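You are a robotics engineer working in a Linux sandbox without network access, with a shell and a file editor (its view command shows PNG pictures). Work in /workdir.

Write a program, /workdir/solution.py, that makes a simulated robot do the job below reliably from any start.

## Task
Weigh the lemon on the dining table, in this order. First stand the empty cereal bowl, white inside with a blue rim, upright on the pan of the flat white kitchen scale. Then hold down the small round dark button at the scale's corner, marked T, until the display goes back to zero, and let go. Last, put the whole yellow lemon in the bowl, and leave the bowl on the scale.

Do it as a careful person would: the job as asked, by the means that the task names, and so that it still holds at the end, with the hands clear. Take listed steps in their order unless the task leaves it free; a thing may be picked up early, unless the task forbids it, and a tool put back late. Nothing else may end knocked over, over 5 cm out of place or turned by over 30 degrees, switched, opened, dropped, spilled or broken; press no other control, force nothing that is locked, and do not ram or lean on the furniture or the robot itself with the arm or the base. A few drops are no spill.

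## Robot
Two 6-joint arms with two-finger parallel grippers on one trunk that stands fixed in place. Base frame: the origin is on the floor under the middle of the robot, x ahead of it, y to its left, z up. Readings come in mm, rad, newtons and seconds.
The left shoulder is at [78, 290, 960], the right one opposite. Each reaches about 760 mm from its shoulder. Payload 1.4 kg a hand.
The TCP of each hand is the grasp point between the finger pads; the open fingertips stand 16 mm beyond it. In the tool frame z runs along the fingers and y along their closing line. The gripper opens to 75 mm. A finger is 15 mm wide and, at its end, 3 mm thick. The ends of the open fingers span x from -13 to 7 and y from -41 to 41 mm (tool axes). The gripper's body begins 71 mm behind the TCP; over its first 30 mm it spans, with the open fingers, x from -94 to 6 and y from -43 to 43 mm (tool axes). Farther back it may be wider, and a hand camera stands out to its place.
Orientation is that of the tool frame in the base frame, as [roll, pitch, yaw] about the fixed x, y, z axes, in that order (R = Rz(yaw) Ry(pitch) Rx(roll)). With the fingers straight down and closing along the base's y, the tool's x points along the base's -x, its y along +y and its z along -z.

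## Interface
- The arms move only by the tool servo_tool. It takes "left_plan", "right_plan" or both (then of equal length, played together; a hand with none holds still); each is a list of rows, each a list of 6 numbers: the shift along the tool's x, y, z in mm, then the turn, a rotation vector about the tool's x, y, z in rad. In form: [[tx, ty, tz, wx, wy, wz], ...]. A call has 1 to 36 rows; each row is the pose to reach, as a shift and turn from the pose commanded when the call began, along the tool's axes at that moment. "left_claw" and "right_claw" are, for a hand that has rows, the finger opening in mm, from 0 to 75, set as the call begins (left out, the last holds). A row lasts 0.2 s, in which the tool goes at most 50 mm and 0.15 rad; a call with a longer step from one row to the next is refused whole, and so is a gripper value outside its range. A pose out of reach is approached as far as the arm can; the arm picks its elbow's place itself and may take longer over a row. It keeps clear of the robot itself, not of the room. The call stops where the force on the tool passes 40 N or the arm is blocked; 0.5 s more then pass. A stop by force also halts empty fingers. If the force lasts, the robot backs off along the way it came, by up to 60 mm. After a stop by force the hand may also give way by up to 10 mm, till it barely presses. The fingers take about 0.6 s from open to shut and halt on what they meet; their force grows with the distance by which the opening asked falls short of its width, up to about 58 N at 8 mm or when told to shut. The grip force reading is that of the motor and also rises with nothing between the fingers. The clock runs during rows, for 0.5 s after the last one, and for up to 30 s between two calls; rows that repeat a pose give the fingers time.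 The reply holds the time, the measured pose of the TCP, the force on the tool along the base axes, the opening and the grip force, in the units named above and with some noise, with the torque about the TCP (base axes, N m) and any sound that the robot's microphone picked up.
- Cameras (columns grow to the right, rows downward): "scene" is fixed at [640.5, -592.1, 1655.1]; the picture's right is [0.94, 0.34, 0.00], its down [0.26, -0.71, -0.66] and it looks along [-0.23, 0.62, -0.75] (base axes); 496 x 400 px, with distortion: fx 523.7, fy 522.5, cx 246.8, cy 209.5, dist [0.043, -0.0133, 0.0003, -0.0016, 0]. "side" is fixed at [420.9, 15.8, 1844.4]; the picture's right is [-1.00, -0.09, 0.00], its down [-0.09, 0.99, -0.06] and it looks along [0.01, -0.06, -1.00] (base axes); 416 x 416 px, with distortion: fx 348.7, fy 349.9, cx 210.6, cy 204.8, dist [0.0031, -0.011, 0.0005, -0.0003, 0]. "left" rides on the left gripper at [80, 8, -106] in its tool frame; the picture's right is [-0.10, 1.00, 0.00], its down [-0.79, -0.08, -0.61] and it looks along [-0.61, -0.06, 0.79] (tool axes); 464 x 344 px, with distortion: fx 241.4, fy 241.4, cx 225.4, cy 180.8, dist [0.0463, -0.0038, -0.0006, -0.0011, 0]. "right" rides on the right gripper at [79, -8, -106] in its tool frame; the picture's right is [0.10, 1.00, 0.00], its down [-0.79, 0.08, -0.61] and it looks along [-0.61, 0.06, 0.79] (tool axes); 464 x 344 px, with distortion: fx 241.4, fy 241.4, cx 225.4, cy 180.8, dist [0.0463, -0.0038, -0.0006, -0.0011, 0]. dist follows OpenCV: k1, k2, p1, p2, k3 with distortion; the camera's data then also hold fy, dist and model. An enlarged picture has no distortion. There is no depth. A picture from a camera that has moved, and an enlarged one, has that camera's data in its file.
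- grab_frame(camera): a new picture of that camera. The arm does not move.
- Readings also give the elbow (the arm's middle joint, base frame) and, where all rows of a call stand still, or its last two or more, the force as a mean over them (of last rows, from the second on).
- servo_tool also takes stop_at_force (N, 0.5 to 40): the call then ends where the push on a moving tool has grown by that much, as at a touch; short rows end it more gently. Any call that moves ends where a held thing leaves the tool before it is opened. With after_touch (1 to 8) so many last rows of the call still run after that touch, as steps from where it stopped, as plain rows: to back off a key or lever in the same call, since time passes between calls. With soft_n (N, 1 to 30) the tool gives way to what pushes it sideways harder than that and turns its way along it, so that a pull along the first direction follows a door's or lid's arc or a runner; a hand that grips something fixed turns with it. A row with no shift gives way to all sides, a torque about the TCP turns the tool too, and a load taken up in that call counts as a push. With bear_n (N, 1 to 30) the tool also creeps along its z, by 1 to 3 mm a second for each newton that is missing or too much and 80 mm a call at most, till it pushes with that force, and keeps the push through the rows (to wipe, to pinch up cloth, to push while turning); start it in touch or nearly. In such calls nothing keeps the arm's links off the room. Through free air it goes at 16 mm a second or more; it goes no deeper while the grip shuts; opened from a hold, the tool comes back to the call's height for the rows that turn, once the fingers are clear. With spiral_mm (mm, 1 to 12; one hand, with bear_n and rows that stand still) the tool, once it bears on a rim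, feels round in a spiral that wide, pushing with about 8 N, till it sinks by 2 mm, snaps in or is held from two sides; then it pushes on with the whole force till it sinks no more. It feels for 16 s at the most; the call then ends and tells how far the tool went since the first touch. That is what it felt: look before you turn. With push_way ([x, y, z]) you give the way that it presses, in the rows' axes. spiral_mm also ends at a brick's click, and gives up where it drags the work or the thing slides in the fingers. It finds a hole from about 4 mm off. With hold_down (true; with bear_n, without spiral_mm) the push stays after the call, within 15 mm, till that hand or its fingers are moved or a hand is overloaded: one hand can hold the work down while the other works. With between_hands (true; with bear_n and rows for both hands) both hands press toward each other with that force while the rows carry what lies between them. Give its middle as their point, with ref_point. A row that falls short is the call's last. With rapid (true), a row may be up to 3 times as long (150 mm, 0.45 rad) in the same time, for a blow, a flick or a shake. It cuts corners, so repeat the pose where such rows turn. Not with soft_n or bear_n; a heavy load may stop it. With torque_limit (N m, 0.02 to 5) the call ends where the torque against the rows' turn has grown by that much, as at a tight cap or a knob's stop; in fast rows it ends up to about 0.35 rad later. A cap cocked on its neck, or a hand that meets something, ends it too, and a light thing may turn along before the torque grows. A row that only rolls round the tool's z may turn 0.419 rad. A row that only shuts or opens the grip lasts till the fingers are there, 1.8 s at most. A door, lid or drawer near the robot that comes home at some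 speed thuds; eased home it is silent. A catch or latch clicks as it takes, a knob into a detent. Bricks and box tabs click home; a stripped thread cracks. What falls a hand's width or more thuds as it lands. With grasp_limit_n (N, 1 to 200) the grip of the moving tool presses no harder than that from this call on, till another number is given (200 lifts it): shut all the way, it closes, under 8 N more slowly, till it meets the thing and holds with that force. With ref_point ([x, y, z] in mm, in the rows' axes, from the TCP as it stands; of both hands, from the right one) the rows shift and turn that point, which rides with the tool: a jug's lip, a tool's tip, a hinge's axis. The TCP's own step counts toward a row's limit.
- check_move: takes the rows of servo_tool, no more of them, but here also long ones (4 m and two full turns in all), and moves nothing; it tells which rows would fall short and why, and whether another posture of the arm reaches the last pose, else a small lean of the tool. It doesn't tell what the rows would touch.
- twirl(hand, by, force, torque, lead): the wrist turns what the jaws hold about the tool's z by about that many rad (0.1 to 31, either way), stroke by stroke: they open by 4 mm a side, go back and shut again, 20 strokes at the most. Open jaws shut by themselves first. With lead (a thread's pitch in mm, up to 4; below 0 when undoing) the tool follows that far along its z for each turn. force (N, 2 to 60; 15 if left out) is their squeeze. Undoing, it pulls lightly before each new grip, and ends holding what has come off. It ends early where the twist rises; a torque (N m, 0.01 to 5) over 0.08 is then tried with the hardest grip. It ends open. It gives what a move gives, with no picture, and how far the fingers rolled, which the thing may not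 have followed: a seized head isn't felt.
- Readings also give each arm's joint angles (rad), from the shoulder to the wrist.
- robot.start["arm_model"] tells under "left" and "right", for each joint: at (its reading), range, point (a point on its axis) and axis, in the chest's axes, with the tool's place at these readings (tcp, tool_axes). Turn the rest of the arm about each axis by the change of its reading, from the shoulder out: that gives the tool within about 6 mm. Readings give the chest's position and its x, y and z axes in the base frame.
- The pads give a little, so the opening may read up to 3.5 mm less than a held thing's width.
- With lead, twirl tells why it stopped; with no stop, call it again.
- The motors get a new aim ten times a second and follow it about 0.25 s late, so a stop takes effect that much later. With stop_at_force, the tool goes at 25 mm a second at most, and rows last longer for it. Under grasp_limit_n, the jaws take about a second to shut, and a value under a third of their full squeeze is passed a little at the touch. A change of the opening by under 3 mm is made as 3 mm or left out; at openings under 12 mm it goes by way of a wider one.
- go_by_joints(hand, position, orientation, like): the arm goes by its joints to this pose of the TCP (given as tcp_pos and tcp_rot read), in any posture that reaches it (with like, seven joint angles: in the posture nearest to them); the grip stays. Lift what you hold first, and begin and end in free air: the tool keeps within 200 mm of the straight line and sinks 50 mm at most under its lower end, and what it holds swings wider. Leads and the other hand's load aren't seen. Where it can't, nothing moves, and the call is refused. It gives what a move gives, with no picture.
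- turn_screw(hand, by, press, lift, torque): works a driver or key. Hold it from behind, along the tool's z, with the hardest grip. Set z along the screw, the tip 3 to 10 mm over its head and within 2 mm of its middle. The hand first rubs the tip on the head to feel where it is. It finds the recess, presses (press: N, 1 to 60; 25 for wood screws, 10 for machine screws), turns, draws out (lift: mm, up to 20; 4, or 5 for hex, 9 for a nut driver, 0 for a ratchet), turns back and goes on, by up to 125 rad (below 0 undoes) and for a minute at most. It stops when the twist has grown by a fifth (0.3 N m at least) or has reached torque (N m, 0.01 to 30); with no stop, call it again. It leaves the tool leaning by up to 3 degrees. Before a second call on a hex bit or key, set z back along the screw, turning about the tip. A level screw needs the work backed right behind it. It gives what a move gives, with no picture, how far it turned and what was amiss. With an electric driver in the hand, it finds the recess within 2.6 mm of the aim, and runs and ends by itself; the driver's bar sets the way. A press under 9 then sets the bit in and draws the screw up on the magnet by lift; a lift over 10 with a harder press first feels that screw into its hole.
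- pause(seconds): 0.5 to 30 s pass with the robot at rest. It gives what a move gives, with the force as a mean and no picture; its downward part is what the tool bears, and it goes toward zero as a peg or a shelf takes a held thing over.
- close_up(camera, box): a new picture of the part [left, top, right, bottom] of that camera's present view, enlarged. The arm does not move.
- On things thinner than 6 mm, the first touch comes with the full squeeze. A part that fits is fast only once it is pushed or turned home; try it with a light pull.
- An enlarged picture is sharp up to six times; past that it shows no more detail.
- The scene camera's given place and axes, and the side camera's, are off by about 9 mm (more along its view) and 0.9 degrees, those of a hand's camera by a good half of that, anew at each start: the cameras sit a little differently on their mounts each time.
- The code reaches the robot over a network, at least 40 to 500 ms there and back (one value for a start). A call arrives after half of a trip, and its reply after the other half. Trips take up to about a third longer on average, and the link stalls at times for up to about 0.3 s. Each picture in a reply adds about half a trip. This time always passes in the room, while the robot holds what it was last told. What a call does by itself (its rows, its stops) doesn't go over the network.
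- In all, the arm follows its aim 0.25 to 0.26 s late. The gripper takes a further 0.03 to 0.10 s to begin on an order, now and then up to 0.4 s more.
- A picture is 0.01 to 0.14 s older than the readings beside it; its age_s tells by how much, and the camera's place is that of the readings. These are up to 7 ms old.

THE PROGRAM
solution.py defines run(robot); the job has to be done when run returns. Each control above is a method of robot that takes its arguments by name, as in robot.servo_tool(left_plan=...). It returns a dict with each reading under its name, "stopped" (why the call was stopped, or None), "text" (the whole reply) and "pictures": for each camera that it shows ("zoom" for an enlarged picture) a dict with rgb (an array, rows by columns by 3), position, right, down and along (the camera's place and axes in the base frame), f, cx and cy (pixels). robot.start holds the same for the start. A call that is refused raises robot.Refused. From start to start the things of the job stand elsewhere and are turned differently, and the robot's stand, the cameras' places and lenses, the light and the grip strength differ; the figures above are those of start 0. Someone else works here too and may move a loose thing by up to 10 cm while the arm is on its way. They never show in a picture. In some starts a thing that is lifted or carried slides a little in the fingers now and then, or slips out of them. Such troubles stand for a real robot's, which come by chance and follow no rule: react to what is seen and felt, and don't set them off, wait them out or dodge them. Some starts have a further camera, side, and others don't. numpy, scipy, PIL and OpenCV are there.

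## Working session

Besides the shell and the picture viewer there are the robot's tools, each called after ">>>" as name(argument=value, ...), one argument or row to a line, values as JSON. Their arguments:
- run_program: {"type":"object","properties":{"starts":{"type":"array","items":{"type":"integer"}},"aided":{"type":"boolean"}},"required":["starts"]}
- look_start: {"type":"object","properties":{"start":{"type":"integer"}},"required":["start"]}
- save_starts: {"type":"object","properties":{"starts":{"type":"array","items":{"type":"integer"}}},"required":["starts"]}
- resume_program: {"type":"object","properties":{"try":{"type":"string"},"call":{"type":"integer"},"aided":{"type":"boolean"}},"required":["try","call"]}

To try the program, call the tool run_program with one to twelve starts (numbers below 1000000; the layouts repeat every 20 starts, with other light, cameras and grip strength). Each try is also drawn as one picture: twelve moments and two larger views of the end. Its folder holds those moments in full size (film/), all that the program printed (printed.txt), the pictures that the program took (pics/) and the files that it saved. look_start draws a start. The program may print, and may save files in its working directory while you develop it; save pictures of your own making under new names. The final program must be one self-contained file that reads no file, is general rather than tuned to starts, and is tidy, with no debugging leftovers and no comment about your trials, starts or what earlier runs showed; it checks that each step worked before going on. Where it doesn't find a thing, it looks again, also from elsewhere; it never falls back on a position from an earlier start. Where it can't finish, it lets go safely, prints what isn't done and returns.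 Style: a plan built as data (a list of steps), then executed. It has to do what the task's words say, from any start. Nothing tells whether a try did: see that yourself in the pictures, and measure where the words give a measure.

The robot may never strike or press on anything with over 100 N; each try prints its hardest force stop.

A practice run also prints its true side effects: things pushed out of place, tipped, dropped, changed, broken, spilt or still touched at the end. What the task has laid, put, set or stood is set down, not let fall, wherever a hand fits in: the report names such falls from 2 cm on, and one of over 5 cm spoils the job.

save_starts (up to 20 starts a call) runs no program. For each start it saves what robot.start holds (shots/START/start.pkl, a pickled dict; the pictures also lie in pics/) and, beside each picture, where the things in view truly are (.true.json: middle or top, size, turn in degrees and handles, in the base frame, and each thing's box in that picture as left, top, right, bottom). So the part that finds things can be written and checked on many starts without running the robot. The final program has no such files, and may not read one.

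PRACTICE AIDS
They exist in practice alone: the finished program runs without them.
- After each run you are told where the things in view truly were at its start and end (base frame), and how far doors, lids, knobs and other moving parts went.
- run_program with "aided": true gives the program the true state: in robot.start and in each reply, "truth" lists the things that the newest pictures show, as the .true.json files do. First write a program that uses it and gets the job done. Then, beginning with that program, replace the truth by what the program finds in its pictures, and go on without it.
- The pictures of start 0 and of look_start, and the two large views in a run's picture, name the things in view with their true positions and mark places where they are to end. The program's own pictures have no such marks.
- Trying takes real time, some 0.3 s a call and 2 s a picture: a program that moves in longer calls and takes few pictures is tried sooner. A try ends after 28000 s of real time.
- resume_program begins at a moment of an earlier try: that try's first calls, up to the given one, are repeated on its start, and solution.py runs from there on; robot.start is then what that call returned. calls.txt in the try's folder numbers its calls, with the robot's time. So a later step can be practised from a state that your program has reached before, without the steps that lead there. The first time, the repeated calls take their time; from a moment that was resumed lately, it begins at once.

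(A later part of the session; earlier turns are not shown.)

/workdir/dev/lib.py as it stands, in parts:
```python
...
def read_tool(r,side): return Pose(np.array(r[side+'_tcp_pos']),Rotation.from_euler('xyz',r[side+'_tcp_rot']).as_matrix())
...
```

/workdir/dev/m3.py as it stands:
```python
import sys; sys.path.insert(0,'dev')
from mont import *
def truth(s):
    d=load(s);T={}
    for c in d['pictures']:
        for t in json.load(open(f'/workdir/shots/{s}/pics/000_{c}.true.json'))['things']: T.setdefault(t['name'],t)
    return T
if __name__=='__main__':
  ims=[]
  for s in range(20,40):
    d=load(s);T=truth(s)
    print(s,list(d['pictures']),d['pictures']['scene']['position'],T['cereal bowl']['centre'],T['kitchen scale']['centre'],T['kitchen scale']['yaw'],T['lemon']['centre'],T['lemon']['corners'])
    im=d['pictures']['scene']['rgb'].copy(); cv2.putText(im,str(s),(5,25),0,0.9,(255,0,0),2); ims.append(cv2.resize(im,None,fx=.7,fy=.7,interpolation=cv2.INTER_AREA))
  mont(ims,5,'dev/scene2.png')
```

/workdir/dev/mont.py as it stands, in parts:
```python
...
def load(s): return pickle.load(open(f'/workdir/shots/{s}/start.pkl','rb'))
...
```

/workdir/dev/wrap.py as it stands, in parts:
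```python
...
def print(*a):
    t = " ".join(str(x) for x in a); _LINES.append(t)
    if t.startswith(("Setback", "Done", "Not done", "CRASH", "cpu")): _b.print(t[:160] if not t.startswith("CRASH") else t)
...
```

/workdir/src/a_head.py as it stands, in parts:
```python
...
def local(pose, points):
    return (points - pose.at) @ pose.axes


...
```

```bash
cd /workdir; ls runs | grep 52; sed -n '/take_lemon/,$p' runs/*_start52/detail.txt | cut -c1-230 | head -70; cat dev/lib.py | head -60; cat dev/sh.py
```

```text
011_start52
== take_lemon
   62 t107 r n5 d78 w0 -> [499.  -12.  885.8] F[ 5.8  3.5 -1.8] gap 0.0   
   63 t111 r n17 d400 w26 -> [ 308.2 -352.9  966.8] F[4.3 0.4 2. ] gap 75.1 {'right_claw': 75.0}  
   64 t115 l n15 d337 w40 -> [492.3  91.4 903.8] F[-4.6  2.7 -0.5] gap 75.1 {'left_claw': 75.0}  
   65 grab_frame {'camera': 'left'}
 seek: scale [595.3  70.2 752.6] tilt 5.5 err [  5.7  10.9 -15.4]
 true_up: left skew [-3.8 -4.   1.4] offset [-16.4  -3.8   6.3] mount [1.2 0.3 2.2] True
   66 t118 l n7 d166 w20 -> [522.5 251.  882.3] F[-12.6   2.   -1.2] gap 75.1 {'left_claw': 75.0}  
   67 t120 l n4 d23 w9 -> [513.3 252.8 852.9] F[ 9.6 -1.9  0.5] gap 75.1   left hand out of reach, approached as far as the arm can 
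   68 t120 l n2 d10 w0 -> [515.8 252.5 851.8] F[11.2 -1.   0.1] gap 75.1   left hand out of reach, approached as far as the arm can 
   69 t122 l n2 d9 w0 -> [520.  252.2 861.6] F[ 9.2 -1.3 -0.4] gap 75.1   left hand out of reach, approached as far as the arm can 
   70 grab_frame {'camera': 'left'}
 seek: lemon [518.8 241.9 781.2] tilt 0.0 err [11.5 -6.2  4.2]
   71 t124 l n6 d51 w2 -> [516.8 252.6 830.1] F[ 8.6 -2.3 -1.6] gap 75.1   left hand out of reach, approached as far as the arm can 
Setback in 'put the lemon in the bowl': a place is out of the left arm's reach
Job.recover
   72 t126 l n4 d49 w8 -> [525.9 251.5 898.3] F[-11.6   2.8  -2.1] gap 75.1  stopped in row 4 (left hand): the arm was blocked; the commanded pose is now the measured one 
Setback in 'let go': the left arm stopped in row 4 (left hand): the arm was blocked; the commanded pose is now the measured one
== take_lemon
   73 t128 l n3 d22 w10 -> [510.1 248.6 875.9] F[-9.1  0.8 -2.1] gap 75.1 {'left_claw': 75.0}  
   74 t129 l n3 d16 w2 -> [512.1 248.8 857.5] F[-8.2  0.8 -2.4] gap 75.1   
   75 grab_frame {'camera': 'left'}
 seek: lemon [504.1 244.2 779.8] tilt 0.0 err [-3.2 -3.9  2.8]
   76 t132 l n6 d48 w1 -> [518.9 247.4 814.4] F[-1.2 -0.4  2.1] gap 75.1   
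   77 t133 l n2 d10 w2 -> [511.6 248.6 810.9] F[ 2.2 -1.4  0.5] gap 75.1   
   78 grab_frame {'camera': 'left'}
 seek: lemon [504.5 245.4 777.9] tilt 0.0 err [-2.8 -2.8  0.9]
   79 t135 l n2 d10 w1 -> [510.7 250.5 803.3] F[-3.7  1.1  0.9] gap 75.1   
   80 t137 l n5 d30 w0 -> [516.3 250.1 774.1] F[-1.1 -1.2  1.4] gap 75.1 {'stop_at_force': 30}  
   81 t141 l n7 d0 w0 -> [516.2 250.1 772.8] F[-2.   0.6  1.2] gap 48.6 {'grasp_limit_n': 16.0, 'left_claw': 0.0}  
== lay_lemon_in_bowl
   82 t143 l n3 d27 w0 -> [505.5 251.6 780.6] F[-0.9  0.4 -3. ] gap 48.6   
   83 grab_frame {'camera': 'left'}
 check_hold: in tool [-6.3 -1.   3.9] [495.7 246.  783.9] tilt 2.5err [-0.6 -3.1  0.9]
   84 t147 l n10 d122 w37 -> [553.3 177.5 866. ] F[ 7.5 -1.1  0.1] gap 48.6   
   85 t150 l n11 d132 w1 -> [617.7  58.2 880.9] F[-4.4  3.7 -1. ] gap 48.6   
   86 grab_frame {'camera': 'left'}
 check_hold: in tool [-6.8 -0.8  4.6] [608.2  50.2 888.3] tilt 31.9err [ 5.6 -5.1 -4.7]
   87 grab_frame {'camera': 'left'}
 seek: bowl [608.5  53.6 825.6] tilt 1.2 err [ 2.9 -3.7 -1.4]
   88 t154 l n11 d79 w2 -> [617.4  60.6 799.5] F[ 6.  -3.2  0. ] gap 48.6   
   89 t156 l n4 d8 w1 -> [617.6  60.3 791.9] F[-3.6  1.   1.6] gap 48.6   
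   90 t158 l n7 d0 w0 -> [620.3  59.4 793.3] F[0.2 0.5 0.1] gap 66.6 {'grasp_limit_n': 200, 'left_claw': 66.4}  
   91 t161 l n7 d71 w0 -> [619.6  60.8 848.5] F[ 3.7 -1.8 -1.6] gap 66.6   
   92 grab_frame {'camera': 'left'}
 seek: bowl [609.   55.7 826. ] tilt 1.9 err [ 3.4 -1.7 -1. ]
   93 grab_frame {'camera': 'left'}
 seek: lemon [615.7  57.1 796.3] tilt 29.9 err [ 8.  -5.2 -5.7]
== clear_hands
   94 t164 l n3 d39 w0 -> [593.8  72.7 873. ] F[-3.8  3.1 -3.9] gap 66.6   
   95 t168 l n17 d411 w46 -> [310.8 352.1 962.8] F[4.9 0.  1.8] gap 75.1 {'left_claw': 75.0}  
Done: the lemon is being weighed in the bowl.
cpu 5.2 calls 96
import sys,pickle,glob,json,time; sys.path.insert(0,'/workdir/dev')
import warnings
from mont import load,mont
from m3 import truth
exec(''.join(open(f).read() for f in sorted(glob.glob('/workdir/src/[a-z]_*.py'))),globals())
np.set_printoptions(precision=2,suppress=True,linewidth=200)
def read_tool(r,side): return Pose(np.array(r[side+'_tcp_pos']),Rotation.from_euler('xyz',r[side+'_tcp_rot']).as_matrix())
def rel(a,b): return Pose(local(a,b.at),a.axes.T@b.axes)
def overlay(v,pose,edges_of,im=None):
    im=np.clip(v.rgb,0,255).astype(np.uint8).copy() if im is None else im
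    for e in edges_of(v,pose):
        px,n,iv,f=trace(v,pose,e,3)
        for q,a,b in zip(v.project(place(pose,e.points)),iv,f):
            if abs(q).max()<2000: cv2.circle(im,tuple(np.round(q*8).astype(int)),8,(0,255,0) if b else (255,0,0) if a else (0,0,255),-1,shift=3)
    return im
import sys,pickle,glob; sys.path.insert(0,'/workdir/dev')
from mont import *
run=glob.glob(f'/workdir/runs/{sys.argv[1]}*')[0]; want=[int(x) for x in sys.argv[2].split(',')] if len(sys.argv)>2 and sys.argv[2]!='all' else None
cols=int(sys.argv[3]) if len(sys.argv)>3 else 4
L=pickle.load(open(f'{run}/log.pkl','rb'))
ims=[]
for n,(name,kw,r) in enumerate(L):
    if (want and n not in want) or (not want and n==0): continue
    for c,p in r.get('pictures',{}).items():
        im=p['rgb'].copy(); cv2.putText(im,str(n),(5,25),0,0.9,(255,0,0),2); ims.append(im)
mont(ims,cols,'/workdir/dev/show.png')
```

```bash
cd /workdir/dev; cat > t54.py <<'E'
from lib import *
L=pickle.load(open('/workdir/runs/011_start54/log.pkl','rb'))
for n in range(74,83):
    name,kw,r=L[n]
    print(n,name,{k:v for k,v in r.items() if k in('time','left_tcp_pos','left_tcp_rot','left_joint angles','stopped')})
    for c,p in r.get('pictures',{}).items(): print('    pic',c,p['position'],p.get('age_s'))
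    for t in r.get('truth') or []:
        if t['name']=='lemon': print('    lemon',t['centre'])
print(L[77][2]['text'])
print(np.array(L[77][1]['left_plan']))
print(L[78][2]['text'])
print(L[0][2]['arm_model']['left'])
E
python t54.py
```

```text
74 servo_tool {'stopped': None, 'time': 127.7, 'left_tcp_pos': [493.7, 216.0, 787.5], 'left_tcp_rot': [3.058, 0.054, -2.002], 'left_joint angles': [0.126, 0.935, 0.0, 1.227, 1.04, 1.648, 1.271]}
    lemon [497.0, 223.0, 787.0]
75 grab_frame {'stopped': None}
    pic left [460.2 137.8 888.9] 0.043
    lemon [497.0, 223.0, 787.0]
76 servo_tool {'stopped': None, 'time': 133.2, 'left_tcp_pos': [552.1, 129.6, 868.8], 'left_tcp_rot': [3.063, 0.63, 2.559], 'left_joint angles': [0.328, 0.632, 0.0, 1.52, 0.358, 1.499, -0.206]}
    lemon [553.0, 126.0, 877.0]
77 servo_tool {'stopped': None, 'time': 136.8, 'left_tcp_pos': [618.8, 17.9, 861.7], 'left_tcp_rot': [3.074, 0.623, 2.541], 'left_joint angles': [0.473, 1.271, 0.0, 0.365, 0.88, 1.564, -0.103]}
    lemon [636.0, 7.0, 913.0]
78 grab_frame {'stopped': None}
    pic left [516.5  89.5 898.4] 0.043
    lemon [636.0, 7.0, 908.0]
79 grab_frame {'stopped': None}
    pic left [516.9  89.4 898.1] 0.039
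    lemon [625.0, 12.0, 884.0]
80 servo_tool {'stopped': None, 'time': 139.3, 'left_tcp_pos': [628.7, 15.3, 880.6], 'left_tcp_rot': [3.067, 0.683, 2.548], 'left_joint angles': [0.469, 1.251, 0.0, 0.354, 0.85, 1.567, -0.096]}
    lemon [623.0, 14.0, 887.0]
81 servo_tool {'stopped': None, 'time': 142.9, 'left_tcp_pos': [543.2, 127.6, 848.8], 'left_tcp_rot': [3.084, 0.619, 2.574], 'left_joint angles': [0.333, 0.642, 0.0, 1.585, 0.298, 1.492, -0.19]}
    lemon [523.0, 129.0, 835.0]
82 servo_tool {'stopped': None, 'time': 147.8, 'left_tcp_pos': [514.8, 210.5, 820.7], 'left_tcp_rot': [-3.136, 0.07, -2.01], 'left_joint angles': [0.127, 0.892, 0.0, 1.169, 1.056, 1.635, 1.257]}
    lemon [518.0, 216.0, 821.0]
time: 136.8
left_tcp_pos: [618.8, 17.9, 861.7]
left_tcp_rot: [3.074, 0.623, 2.541]
left_ft_force: [8.1, -3.4, -2.8]
left_torque: [0.04, 0.1, -0.09]
left_finger_gap: 49.5
left_grip_force: 12.9
left_joint angles: [0.473, 1.271, 0.0, 0.365, 0.88, 1.564, -0.103]
left_elbow: [301.9, 176.0, 1037.9]
right_tcp_pos: [296.4, -325.9, 966.5]
right_tcp_rot: [3.102, 0.188, 2.911]
right_ft_force: [1.9, -0.5, 0.6]
right_torque: [-0.01, 0.04, -0.04]
right_finger_gap: 74.7
right_grip_force: 0.0
right_joint angles: [-0.141, -0.14, 0.0, 1.993, 1.096, 1.546, 0.087]
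right_elbow: [43.0, -298.1, 1221.1]
left joints allow a turn about the tool's z of: [1.92, -2.094]
chest position: [-0.2, 0.0, 959.9]
chest axes: [[1.0, 0.0, 0.0], [0.0, 1.0, 0.0], [0.0, 0.0, 1.0]]
[[-12.57  -2.16   6.76   0.    -0.     0.  ]
 [-24.99  -4.93  13.7    0.    -0.     0.  ]
 [-35.92  -7.99  20.09   0.    -0.     0.  ]
 [-46.55 -11.67  26.59   0.    -0.01   0.  ]
 [-55.74 -15.55  32.5    0.    -0.01   0.  ]
 [-64.48 -20.03  38.46   0.    -0.01   0.  ]
 [-71.83 -24.63  43.82   0.01  -0.01   0.  ]
 [-78.61 -29.82  49.14   0.01  -0.01   0.  ]
 [-84.06 -35.03  53.85   0.01  -0.01   0.  ]
 [-88.81 -40.8   58.45   0.01  -0.01   0.  ]
 [-92.32 -46.5   62.44   0.01  -0.01   0.  ]
 [-94.99 -52.72  66.24   0.01  -0.02   0.  ]
 [-96.54 -58.79  69.44   0.01  -0.02   0.  ]
 [-96.54 -58.79  69.44   0.01  -0.02   0.  ]]
taken
{'at': [0.73793, 0.23283, 0.0, 1.47393, 1.43815, 1.56416, 0.73339], 'range': [[-2.58309, 3.01942], [-1.53589, 2.05949], [0.0, 0.0], [0.03491, 3.05433], [-1.53589, 1.53589], [0.03491, 3.10669], [-2.05949, 2.05949]], 'point': [[60.0, 300.0, -40.9], [74.8, 286.5, 0.0], [74.8, 286.5, 0.0], [119.8, 245.5, 256.9], [305.5, 76.8, 283.1], [334.5, 50.4, 209.0], [305.1, 76.9, 173.8]], 'axis': [[0.0, 0.0, -1.0], [0.6728, 0.7399, 0.0], [0.0, 0.0, 0.0], [0.6728, 0.7399, 0.0], [0.6728, 0.7399, 0.0], [0.7399, -0.6728, -0.0032], [0.0068, 0.0027, 1.0]], 'slides': [False, False, False, False, False, False, False], 'tcp': [260.2, 76.7, 43.1], 'tool_axes': [[-1.0, 0.0045, 0.0068], [0.0045, 1.0, -0.0028], [-0.0068, -0.0027, -1.0]]}
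```

```bash
cd /workdir/dev; cat > t55.py <<'E'
from lib import *
for run in sorted(glob.glob('/workdir/runs/01[01]_*')):
    L=pickle.load(open(run+'/log.pkl','rb'))
    txt=open(run+'/detail.txt').read().split('== lay_lemon_in_bowl')[1].split('\n')
    n0=int(txt[1].split()[0]); side='left' if txt[1].split()[2]=='l' else 'right'
    print(run[-11:],side)
    for n in range(n0,n0+9):
        name,kw,r=L[n]
        lem=[t['centre'] for t in r.get('truth') or [] if t['name']=='lemon']
        if name=='servo_tool':
            T=read_tool(r,side); 
            print('  ',n,'servo',len(kw[side+'_plan']),'lemon in read tool',local(T,np.array(lem[0])) if lem else None, 'lemon-tcp',np.array(lem[0])-T.at if lem else None, np.array(r[side+'_joint angles'])[[1,3,4]])
        else:
            print('  ',n,name,'                    ',np.array(lem[0])-T.at if lem else None)
E
python t55.py
```

```text
Traceback (most recent call last):
  File "/workdir/dev/t55.py", line 4, in <module>
    txt=open(run+'/detail.txt').read().split('== lay_lemon_in_bowl')[1].split('\n')
        ~~~~^^^^^^^^^^^^^^^^^^^
FileNotFoundError: [Errno 2] No such file or directory: '/workdir/runs/010_start0/detail.txt'
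```

```bash
cd /workdir/dev; sed -i 's/01\[01\]_/011_/' t55.py; python t55.py | cut -c1-150
```

```text
011_start42 left
   78 servo 3 lemon in read tool [-5.31 -0.4   1.75] lemon-tcp [ 5.1 -1.2 -2. ] [0.76 1.53 0.89]
   79 grab_frame                      [ 5.1 -1.2 -2. ]
   80 servo 10 lemon in read tool [-3.45 -0.68 -1.83] lemon-tcp [ 1.7 -1.6  3.2] [0.48 1.7  0.47]
   81 servo 12 lemon in read tool [-3.65 -0.61 -0.8 ] lemon-tcp [ 2.2 -1.8  2.5] [0.93 0.9  0.78]
   82 grab_frame                      [ 2.2 -1.8  2.5]
   83 grab_frame                      [ 2.2 -1.8  2.5]
   84 servo 11 lemon in read tool [-3.94 -2.98 -0.54] lemon-tcp [ 1.6 -4.1  2.3] [1.   1.03 0.6 ]
   85 servo 2 lemon in read tool [-3.66 -3.95 -0.99] lemon-tcp [ 0.8 -4.8  2.5] [1.02 1.04 0.59]
   86 servo 4 lemon in read tool [-4.01 -3.71 -1.56] lemon-tcp [ 0.9 -4.6  3.2] [1.02 1.06 0.56]
011_start44 left
   74 servo 3 lemon in read tool [-0.24  0.62 -1.78] lemon-tcp [0.  0.6 1.8] [1.07 0.99 0.91]
   75 grab_frame                      [0.  0.6 1.8]
   76 servo 7 lemon in read tool [-1.05 -0.33 -7.01] lemon-tcp [-2.7  0.9  6.5] [0.61 1.49 0.49]
   77 servo 10 lemon in read tool [-1.85 -1.33 -4.69] lemon-tcp [-1.6 -0.8  4.9] [0.97 0.84 0.76]
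   78 grab_frame                      [-1.6 -0.8  4.9]
   79 grab_frame                      [-1.6 -0.8  4.9]
   80 servo 11 lemon in read tool [-1.38 -0.98 -4.95] lemon-tcp [-1.8 -0.3  4.9] [1.05 0.96 0.58]
   81 servo 2 lemon in read tool [-0.93 -1.19 -5.34] lemon-tcp [-2.4 -0.2  5. ] [1.05 0.98 0.56]
   82 servo 4 lemon in read tool [-0.98 -1.52 -4.85] lemon-tcp [-2.3 -0.6  4.6] [1.06 0.99 0.54]
011_start46 left
   74 servo 3 lemon in read tool [-12.58   0.83   6.04] lemon-tcp [ 6.8 10.7 -5.9] [0.89 1.31 0.93]
   75 grab_frame                      [ 6.8 10.7 -5.9]
   76 servo 18 lemon in read tool [4.52 7.11 8.29] lemon-tcp [ 5.8  5.  -9. ] [0.51 1.72 0.17]
   77 servo 12 lemon in read tool [5.26 8.2  8.99] lemon-tcp [ 6.8  5.6 -9.9] [1.01 0.83 0.52]
   78 grab_frame                      [ 6.8  5.6 -9.9]
   79 grab_frame                      [ 6.8  5.6 -9.9]
   80 servo 10 lemon in read tool [4.22 4.84 8.25] lemon-tcp [ 4.9  2.8 -8.8] [1.06 0.98 0.34]
   81 servo 2 lemon in read tool [3.31 5.25 8.41] lemon-tcp [ 5.7  2.8 -8.3] [1.06 0.99 0.34]
   82 servo 4 lemon in read tool [4.37 5.1  8.1 ] lemon-tcp [ 4.8  3.2 -8.8] [1.08 1.   0.32]
011_start47 left
   72 servo 3 lemon in read tool [-2.66  0.52  5.34] lemon-tcp [ 2.6 -0.1 -5.4] [0.63 1.75 0.79]
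   73 grab_frame                      [ 2.6 -0.1 -5.4]
   74 servo 10 lemon in read tool [0.74 3.2  6.43] lemon-tcp [ 3.3  2.  -6.1] [0.45 1.73 0.56]
   75 servo 12 lemon in read tool [2.04 5.09 7.78] lemon-tcp [ 4.1  3.6 -7.8] [0.96 0.81 0.92]
   76 grab_frame                      [ 4.1  3.6 -7.8]
   77 grab_frame                      [ 4.1  3.6 -7.8]
   78 servo 10 lemon in read tool [2.42 4.43 7.71] lemon-tcp [ 3.2  3.5 -7.9] [1.01 0.98 0.73]
   79 servo 5 lemon in read tool [2.45 4.7  6.72] lemon-tcp [ 3.   3.9 -7. ] [1.02 1.   0.69]
   80 servo 3 lemon in read tool [2.38 4.4  6.18] lemon-tcp [ 2.7  3.7 -6.5] [1.02 1.01 0.68]
011_start49 left
   73 servo 3 lemon in read tool [ 0.33 -0.5  -2.61] lemon-tcp [ 0.5 -0.4  2.6] [0.97 1.2  0.99]
   74 grab_frame                      [ 0.5 -0.4  2.6]
   75 servo 8 lemon in read tool [-1.09  0.24 -1.89] lemon-tcp [0.  1.1 1.9] [0.85 1.04 1.22]
   76 servo 10 lemon in read tool [-3.74  0.44 -2.35] lemon-tcp [0.5 3.7 2.4] [0.94 0.83 1.31]
   77 grab_frame                      [0.5 3.7 2.4]
   78 grab_frame                      [0.5 3.7 2.4]
   79 servo 10 lemon in read tool [-2.1   0.01 -2.36] lemon-tcp [0.5 2.  2.4] [1.   1.   1.13]
   80 servo 2 lemon in read tool [-1.32  0.85 -1.61] lemon-tcp [-0.5  1.5  1.6] [1.   1.02 1.11]
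   81 servo 4 lemon in read tool [-1.98  0.38 -2.49] lemon-tcp [0.1 2.  2.5] [1.   1.03 1.08]
011_start50 left
   81 servo 3 lemon in read tool [-5.95  0.62 -2.87] lemon-tcp [ 0.5 -5.9  3. ] [0.73 1.62 0.85]
   82 grab_frame                      [ 0.5 -5.9  3. ]
   83 servo 15 lemon in read tool [-2.71  0.47 -2.29] lemon-tcp [1.6 0.  3.2] [0.49 1.63 0.6 ]
   84 servo 11 lemon in read tool [-3.35  1.26 -2.41] lemon-tcp [2.3 0.6 3.6] [0.9  0.94 0.85]
   85 grab_frame                      [2.3 0.6 3.6]
   86 grab_frame                      [2.3 0.6 3.6]
   87 servo 10 lemon in read tool [-3.02  1.69 -1.77] lemon-tcp [2.5 1.  2.8] [0.95 1.1  0.66]
   88 servo 2 lemon in read tool [-3.78  1.5  -1.74] lemon-tcp [3.1 0.6 3.1] [0.96 1.11 0.65]
   89 servo 4 lemon in read tool [-3.69  1.4  -2.2 ] lemon-tcp [2.8 0.6 3.5] [0.96 1.15 0.6 ]
011_start52 left
   82 servo 3 lemon in read tool [-1.85 -1.22 -2.38] lemon-tcp [ 1.5 -1.6  2.4] [0.99 1.15 0.94]
   83 grab_frame                      [ 1.5 -1.6  2.4]
   84 servo 10 lemon in read tool [ -6.77  -1.84 -12.42] lemon-tcp [-2.3 -1.5 14. ] [0.61 1.55 0.38]
   85 servo 11 lemon in read tool [ -4.71  -3.66 -11.73] lemon-tcp [-4.7 -2.2 12.1] [1.04 0.75 0.71]
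   86 grab_frame                      [-4.7 -2.2 12.1]
   87 grab_frame                      [-4.7 -2.2 12.1]
   88 servo 11 lemon in read tool [ -5.17  -4.76 -11.8 ] lemon-tcp [-4.4 -3.6 12.5] [1.14 0.87 0.54]
   89 servo 4 lemon in read tool [ -4.7   -4.63 -11.62] lemon-tcp [-4.6 -3.3 12.1] [1.15 0.89 0.51]
   90 servo 7 lemon in read tool [-2.03  2.55 -9.13] lemon-tcp [-2.3  3.6  8.7] [1.14 0.89 0.49]
011_start53 left
   78 servo 3 lemon in read tool [-12.49   0.65   5.3 ] lemon-tcp [ 2.5 12.5 -4.7] [0.62 1.76 0.72]
   79 grab_frame                      [ 2.5 12.5 -4.7]
   80 servo 21 lemon in read tool [9.86 4.05 7.55] lemon-tcp [ -1.    6.3 -11.4] [0.4  1.83 0.34]
   81 servo 11 lemon in read tool [11.31  5.53  7.67] lemon-tcp [ -0.7   8.1 -12.3] [0.86 1.04 0.64]
   82 grab_frame                      [ -0.7   8.1 -12.3]
   83 grab_frame                      [ -0.7   8.1 -12.3]
   84 servo 10 lemon in read tool [11.45  3.56  8.31] lemon-tcp [ -1.7   6.4 -13. ] [0.93 1.15 0.47]
   85 servo 2 lemon in read tool [10.76  2.42  7.44] lemon-tcp [ -2.5   5.4 -11.9] [0.94 1.16 0.47]
   86 servo 2 lemon in read tool [11.43  3.07  7.3 ] lemon-tcp [ -2.7   6.3 -12.1] [0.94 1.16 0.47]
011_start54 left
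   74 servo 3 lemon in read tool [-7.7  -0.15  0.91] lemon-tcp [ 3.3  7.  -0.5] [0.94 1.23 1.04]
   75 grab_frame                      [ 3.3  7.  -0.5]
   76 servo 20 lemon in read tool [-7.04 -2.11 -5.2 ] lemon-tcp [ 0.9 -3.6  8.2] [0.63 1.52 0.36]
   77 servo 14 lemon in read tool [-46.46   2.74 -29.67] lemon-tcp [ 17.2 -10.9  51.3] [1.27 0.36 0.88]
   78 grab_frame                      [ 17.2 -10.9  46.3]
   79 grab_frame                      [ 6.2 -5.9 22.3]
   80 servo 2 lemon in read tool [-0.94 -3.7  -7.78] lemon-tcp [-5.7 -1.3  6.4] [1.25 0.35 0.85]
   81 servo 14 lemon in read tool [22.49 -9.72  0.36] lemon-tcp [-20.2   1.4 -13.8] [0.64 1.58 0.3 ]
   82 servo 20 lemon in read tool [-6.34 -0.56  0.15] lemon-tcp [3.2 5.5 0.3] [0.89 1.17 1.06]
011_start55 left
   75 servo 3 lemon in read tool [-2.18 -1.08  5.  ] lemon-tcp [ 2.3  0.8 -5. ] [0.76 1.54 0.84]
   76 grab_frame                      [ 2.3  0.8 -5. ]
   77 servo 15 lemon in read tool [2.27 4.9  9.65] lemon-tcp [ 4.7  3.7 -9.3] [0.5  1.66 0.43]
   78 servo 10 lemon in read tool [3.42 7.79 9.99] lemon-tcp [  5.4   6.4 -10.1] [0.85 1.04 0.67]
   79 grab_frame                      [  5.4   6.4 -10.1]
   80 grab_frame                      [  5.4   6.4 -10.1]
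   81 servo 10 lemon in read tool [3.62 7.73 9.88] lemon-tcp [  5.    6.6 -10.1] [0.93 1.15 0.5 ]
   82 servo 2 lemon in read tool [2.61 7.87 9.66] lemon-tcp [ 5.6  6.5 -9.4] [0.93 1.16 0.5 ]
   83 servo 4 lemon in read tool [3.47 7.66 9.67] lemon-tcp [ 4.9  6.5 -9.9] [0.94 1.17 0.47]
011_start56 left
   72 servo 3 lemon in read tool [-5.8   0.17  3.6 ] lemon-tcp [-0.1  5.8 -3.6] [0.84 1.41 0.97]
   73 grab_frame                      [-0.1  5.8 -3.6]
   74 servo 22 lemon in read tool [-5.76  0.83  0.94] lemon-tcp [ 5.4 -1.4  1.9] [0.48 1.68 0.49]
   75 servo 11 lemon in read tool [-6.14 -0.29  2.12] lemon-tcp [ 5.7 -2.9  1.2] [0.93 0.91 0.79]
   76 grab_frame                      [ 5.7 -2.9  1.2]
   77 grab_frame                      [ 5.7 -2.9  1.2]
   78 servo 10 lemon in read tool [-5.38 -2.1   1.9 ] lemon-tcp [ 4.3 -4.2  0.9] [1.   1.04 0.61]
   79 servo 2 lemon in read tool [-5.52 -2.58  2.53] lemon-tcp [ 4.5 -4.8  0.4] [1.   1.06 0.59]
   80 servo 4 lemon in read tool [-5.42 -2.03  1.27] lemon-tcp [ 4.1 -4.   1.5] [1.   1.08 0.56]
011_start57 left
   73 servo 3 lemon in read tool [-2.81 -1.06 -3.3 ] lemon-tcp [2.3 2.1 3.2] [0.86 1.39 0.97]
   74 grab_frame                      [2.3 2.1 3.2]
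   75 servo 19 lemon in read tool [-1.64 -0.17 -6.35] lemon-tcp [-1.4  0.4  6.4] [0.5  1.65 0.53]
   76 servo 11 lemon in read tool [-0.78 -0.26 -4.37] lemon-tcp [-1.4  0.4  4.2] [0.91 0.94 0.79]
   77 grab_frame                      [-1.4  0.4  4.2]
   78 grab_frame                      [-1.4  0.4  4.2]
   79 servo 11 lemon in read tool [-1.26 -0.35 -4.65] lemon-tcp [-1.1  0.1  4.7] [1.   1.04 0.62]
   80 servo 5 lemon in read tool [-0.85 -0.31 -4.54] lemon-tcp [-1.4  0.3  4.4] [1.02 1.06 0.58]
   81 servo 3 lemon in read tool [-0.95 -0.24 -4.82] lemon-tcp [-1.4  0.4  4.7] [1.02 1.07 0.56]
```

```bash
cd /workdir/dev; cat t_plan.py; cat m3.py | head -40; cat /workdir/runs/011_start54/printed.txt; ls /workdir/runs/011_start54
```

```text
from lib import *
class R: pass
for s in range(20):
    d=load(s);T=truth(s);r=R();r.start=d
    arms=[Arm(r,x) for x in('left','right')]
    scale=Pose(np.array(T['kitchen scale']['centre'])+UP*9,np.eye(3)); bowl=Pose(np.array(T['cereal bowl']['centre'])+UP*28,np.eye(3)); lemon=Pose(np.array(T['lemon']['centre']),np.eye(3))
    goal=place(scale,PAN)+UP*59; on=Pose(goal,np.eye(3))
    def desc(opts):
        try: a,p=cheapest(opts,'x')
        except Trouble: return 'NONE',arms[0],arms[0].tool
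        q=a.solve(p)[0][0]
        return f"{a.side[0]} c{min(o[2].min() for o in opts):.1f} ln{np.degrees(np.arccos(-p.axes[2,2])):.0f} xz{np.degrees(np.arcsin(p.axes[2,0])):.0f} q{q[[2,3,5]].round(1)}",a,p
    t0=time.time()
    tab=lambda P: np.minimum(P[...,2]-750,distance_to_scale(scale,P))
    b,a,pp=desc([bowl_grasps(a,bowl,scale,tab) for a in arms]); t1=time.time()
    grip=compose(inverse(bowl),pp)
    bd,a,pp=desc([bowl_drops(a,grip,scale)]); short=length(compose(pp,inverse(grip)).at-goal)
    p,a,pp=desc([button_presses(a,scale,on) for a in arms]); cl=clearance(pick(pp,None),0,lambda P:distance_to_bowl(on,P))
    dd=lambda P:np.minimum(tab(P),distance_to_bowl(on,P))
    l,a,pp=desc([lemon_grasps(a,lemon,dd) for a in arms]); cl2=clearance(pick(pp,None),75,dd)
    a.reply=dict(a.reply); a.reply[a.side+'_finger_gap']=52
    dr,a,pp=desc([lemon_drops(a,on,LEMON_PAD,pp.axes)]); cl3=clearance(pick(pp,None),65,lambda P:distance_to_bowl(on,P))
    print(s,'B',b,'>',bd,round(short),'| T',p,cl.round(),'| L',l,cl2.round(),'| D',dr,cl3.round(),f'{t1-t0:.1f}')
print([desc([lookouts(a,scale.at,900)])[0] for a in arms])
import sys; sys.path.insert(0,'dev')
from mont import *
def truth(s):
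    d=load(s);T={}
    for c in d['pictures']:
        for t in json.load(open(f'/workdir/shots/{s}/pics/000_{c}.true.json'))['things']: T.setdefault(t['name'],t)
    return T
if __name__=='__main__':
  ims=[]
  for s in range(20,40):
    d=load(s);T=truth(s)
    print(s,list(d['pictures']),d['pictures']['scene']['position'],T['cereal bowl']['centre'],T['kitchen scale']['centre'],T['kitchen scale']['yaw'],T['lemon']['centre'],T['lemon']['corners'])
    im=d['pictures']['scene']['rgb'].copy(); cv2.putText(im,str(s),(5,25),0,0.9,(255,0,0),2); ims.append(cv2.resize(im,None,fx=.7,fy=.7,interpolation=cv2.INTER_AREA))
  mont(ims,5,'dev/scene2.png')
Setback in 'put the lemon in the bowl': the bowl has left the pan
Setback in 'put the lemon in the bowl': a place is out of the left arm's reach
Done: the lemon is being weighed in the bowl.
cpu 7.8 calls 144
calls.txt
detail.txt
film
film.png
log.pkl
pics
printed.txt
solution.py
```

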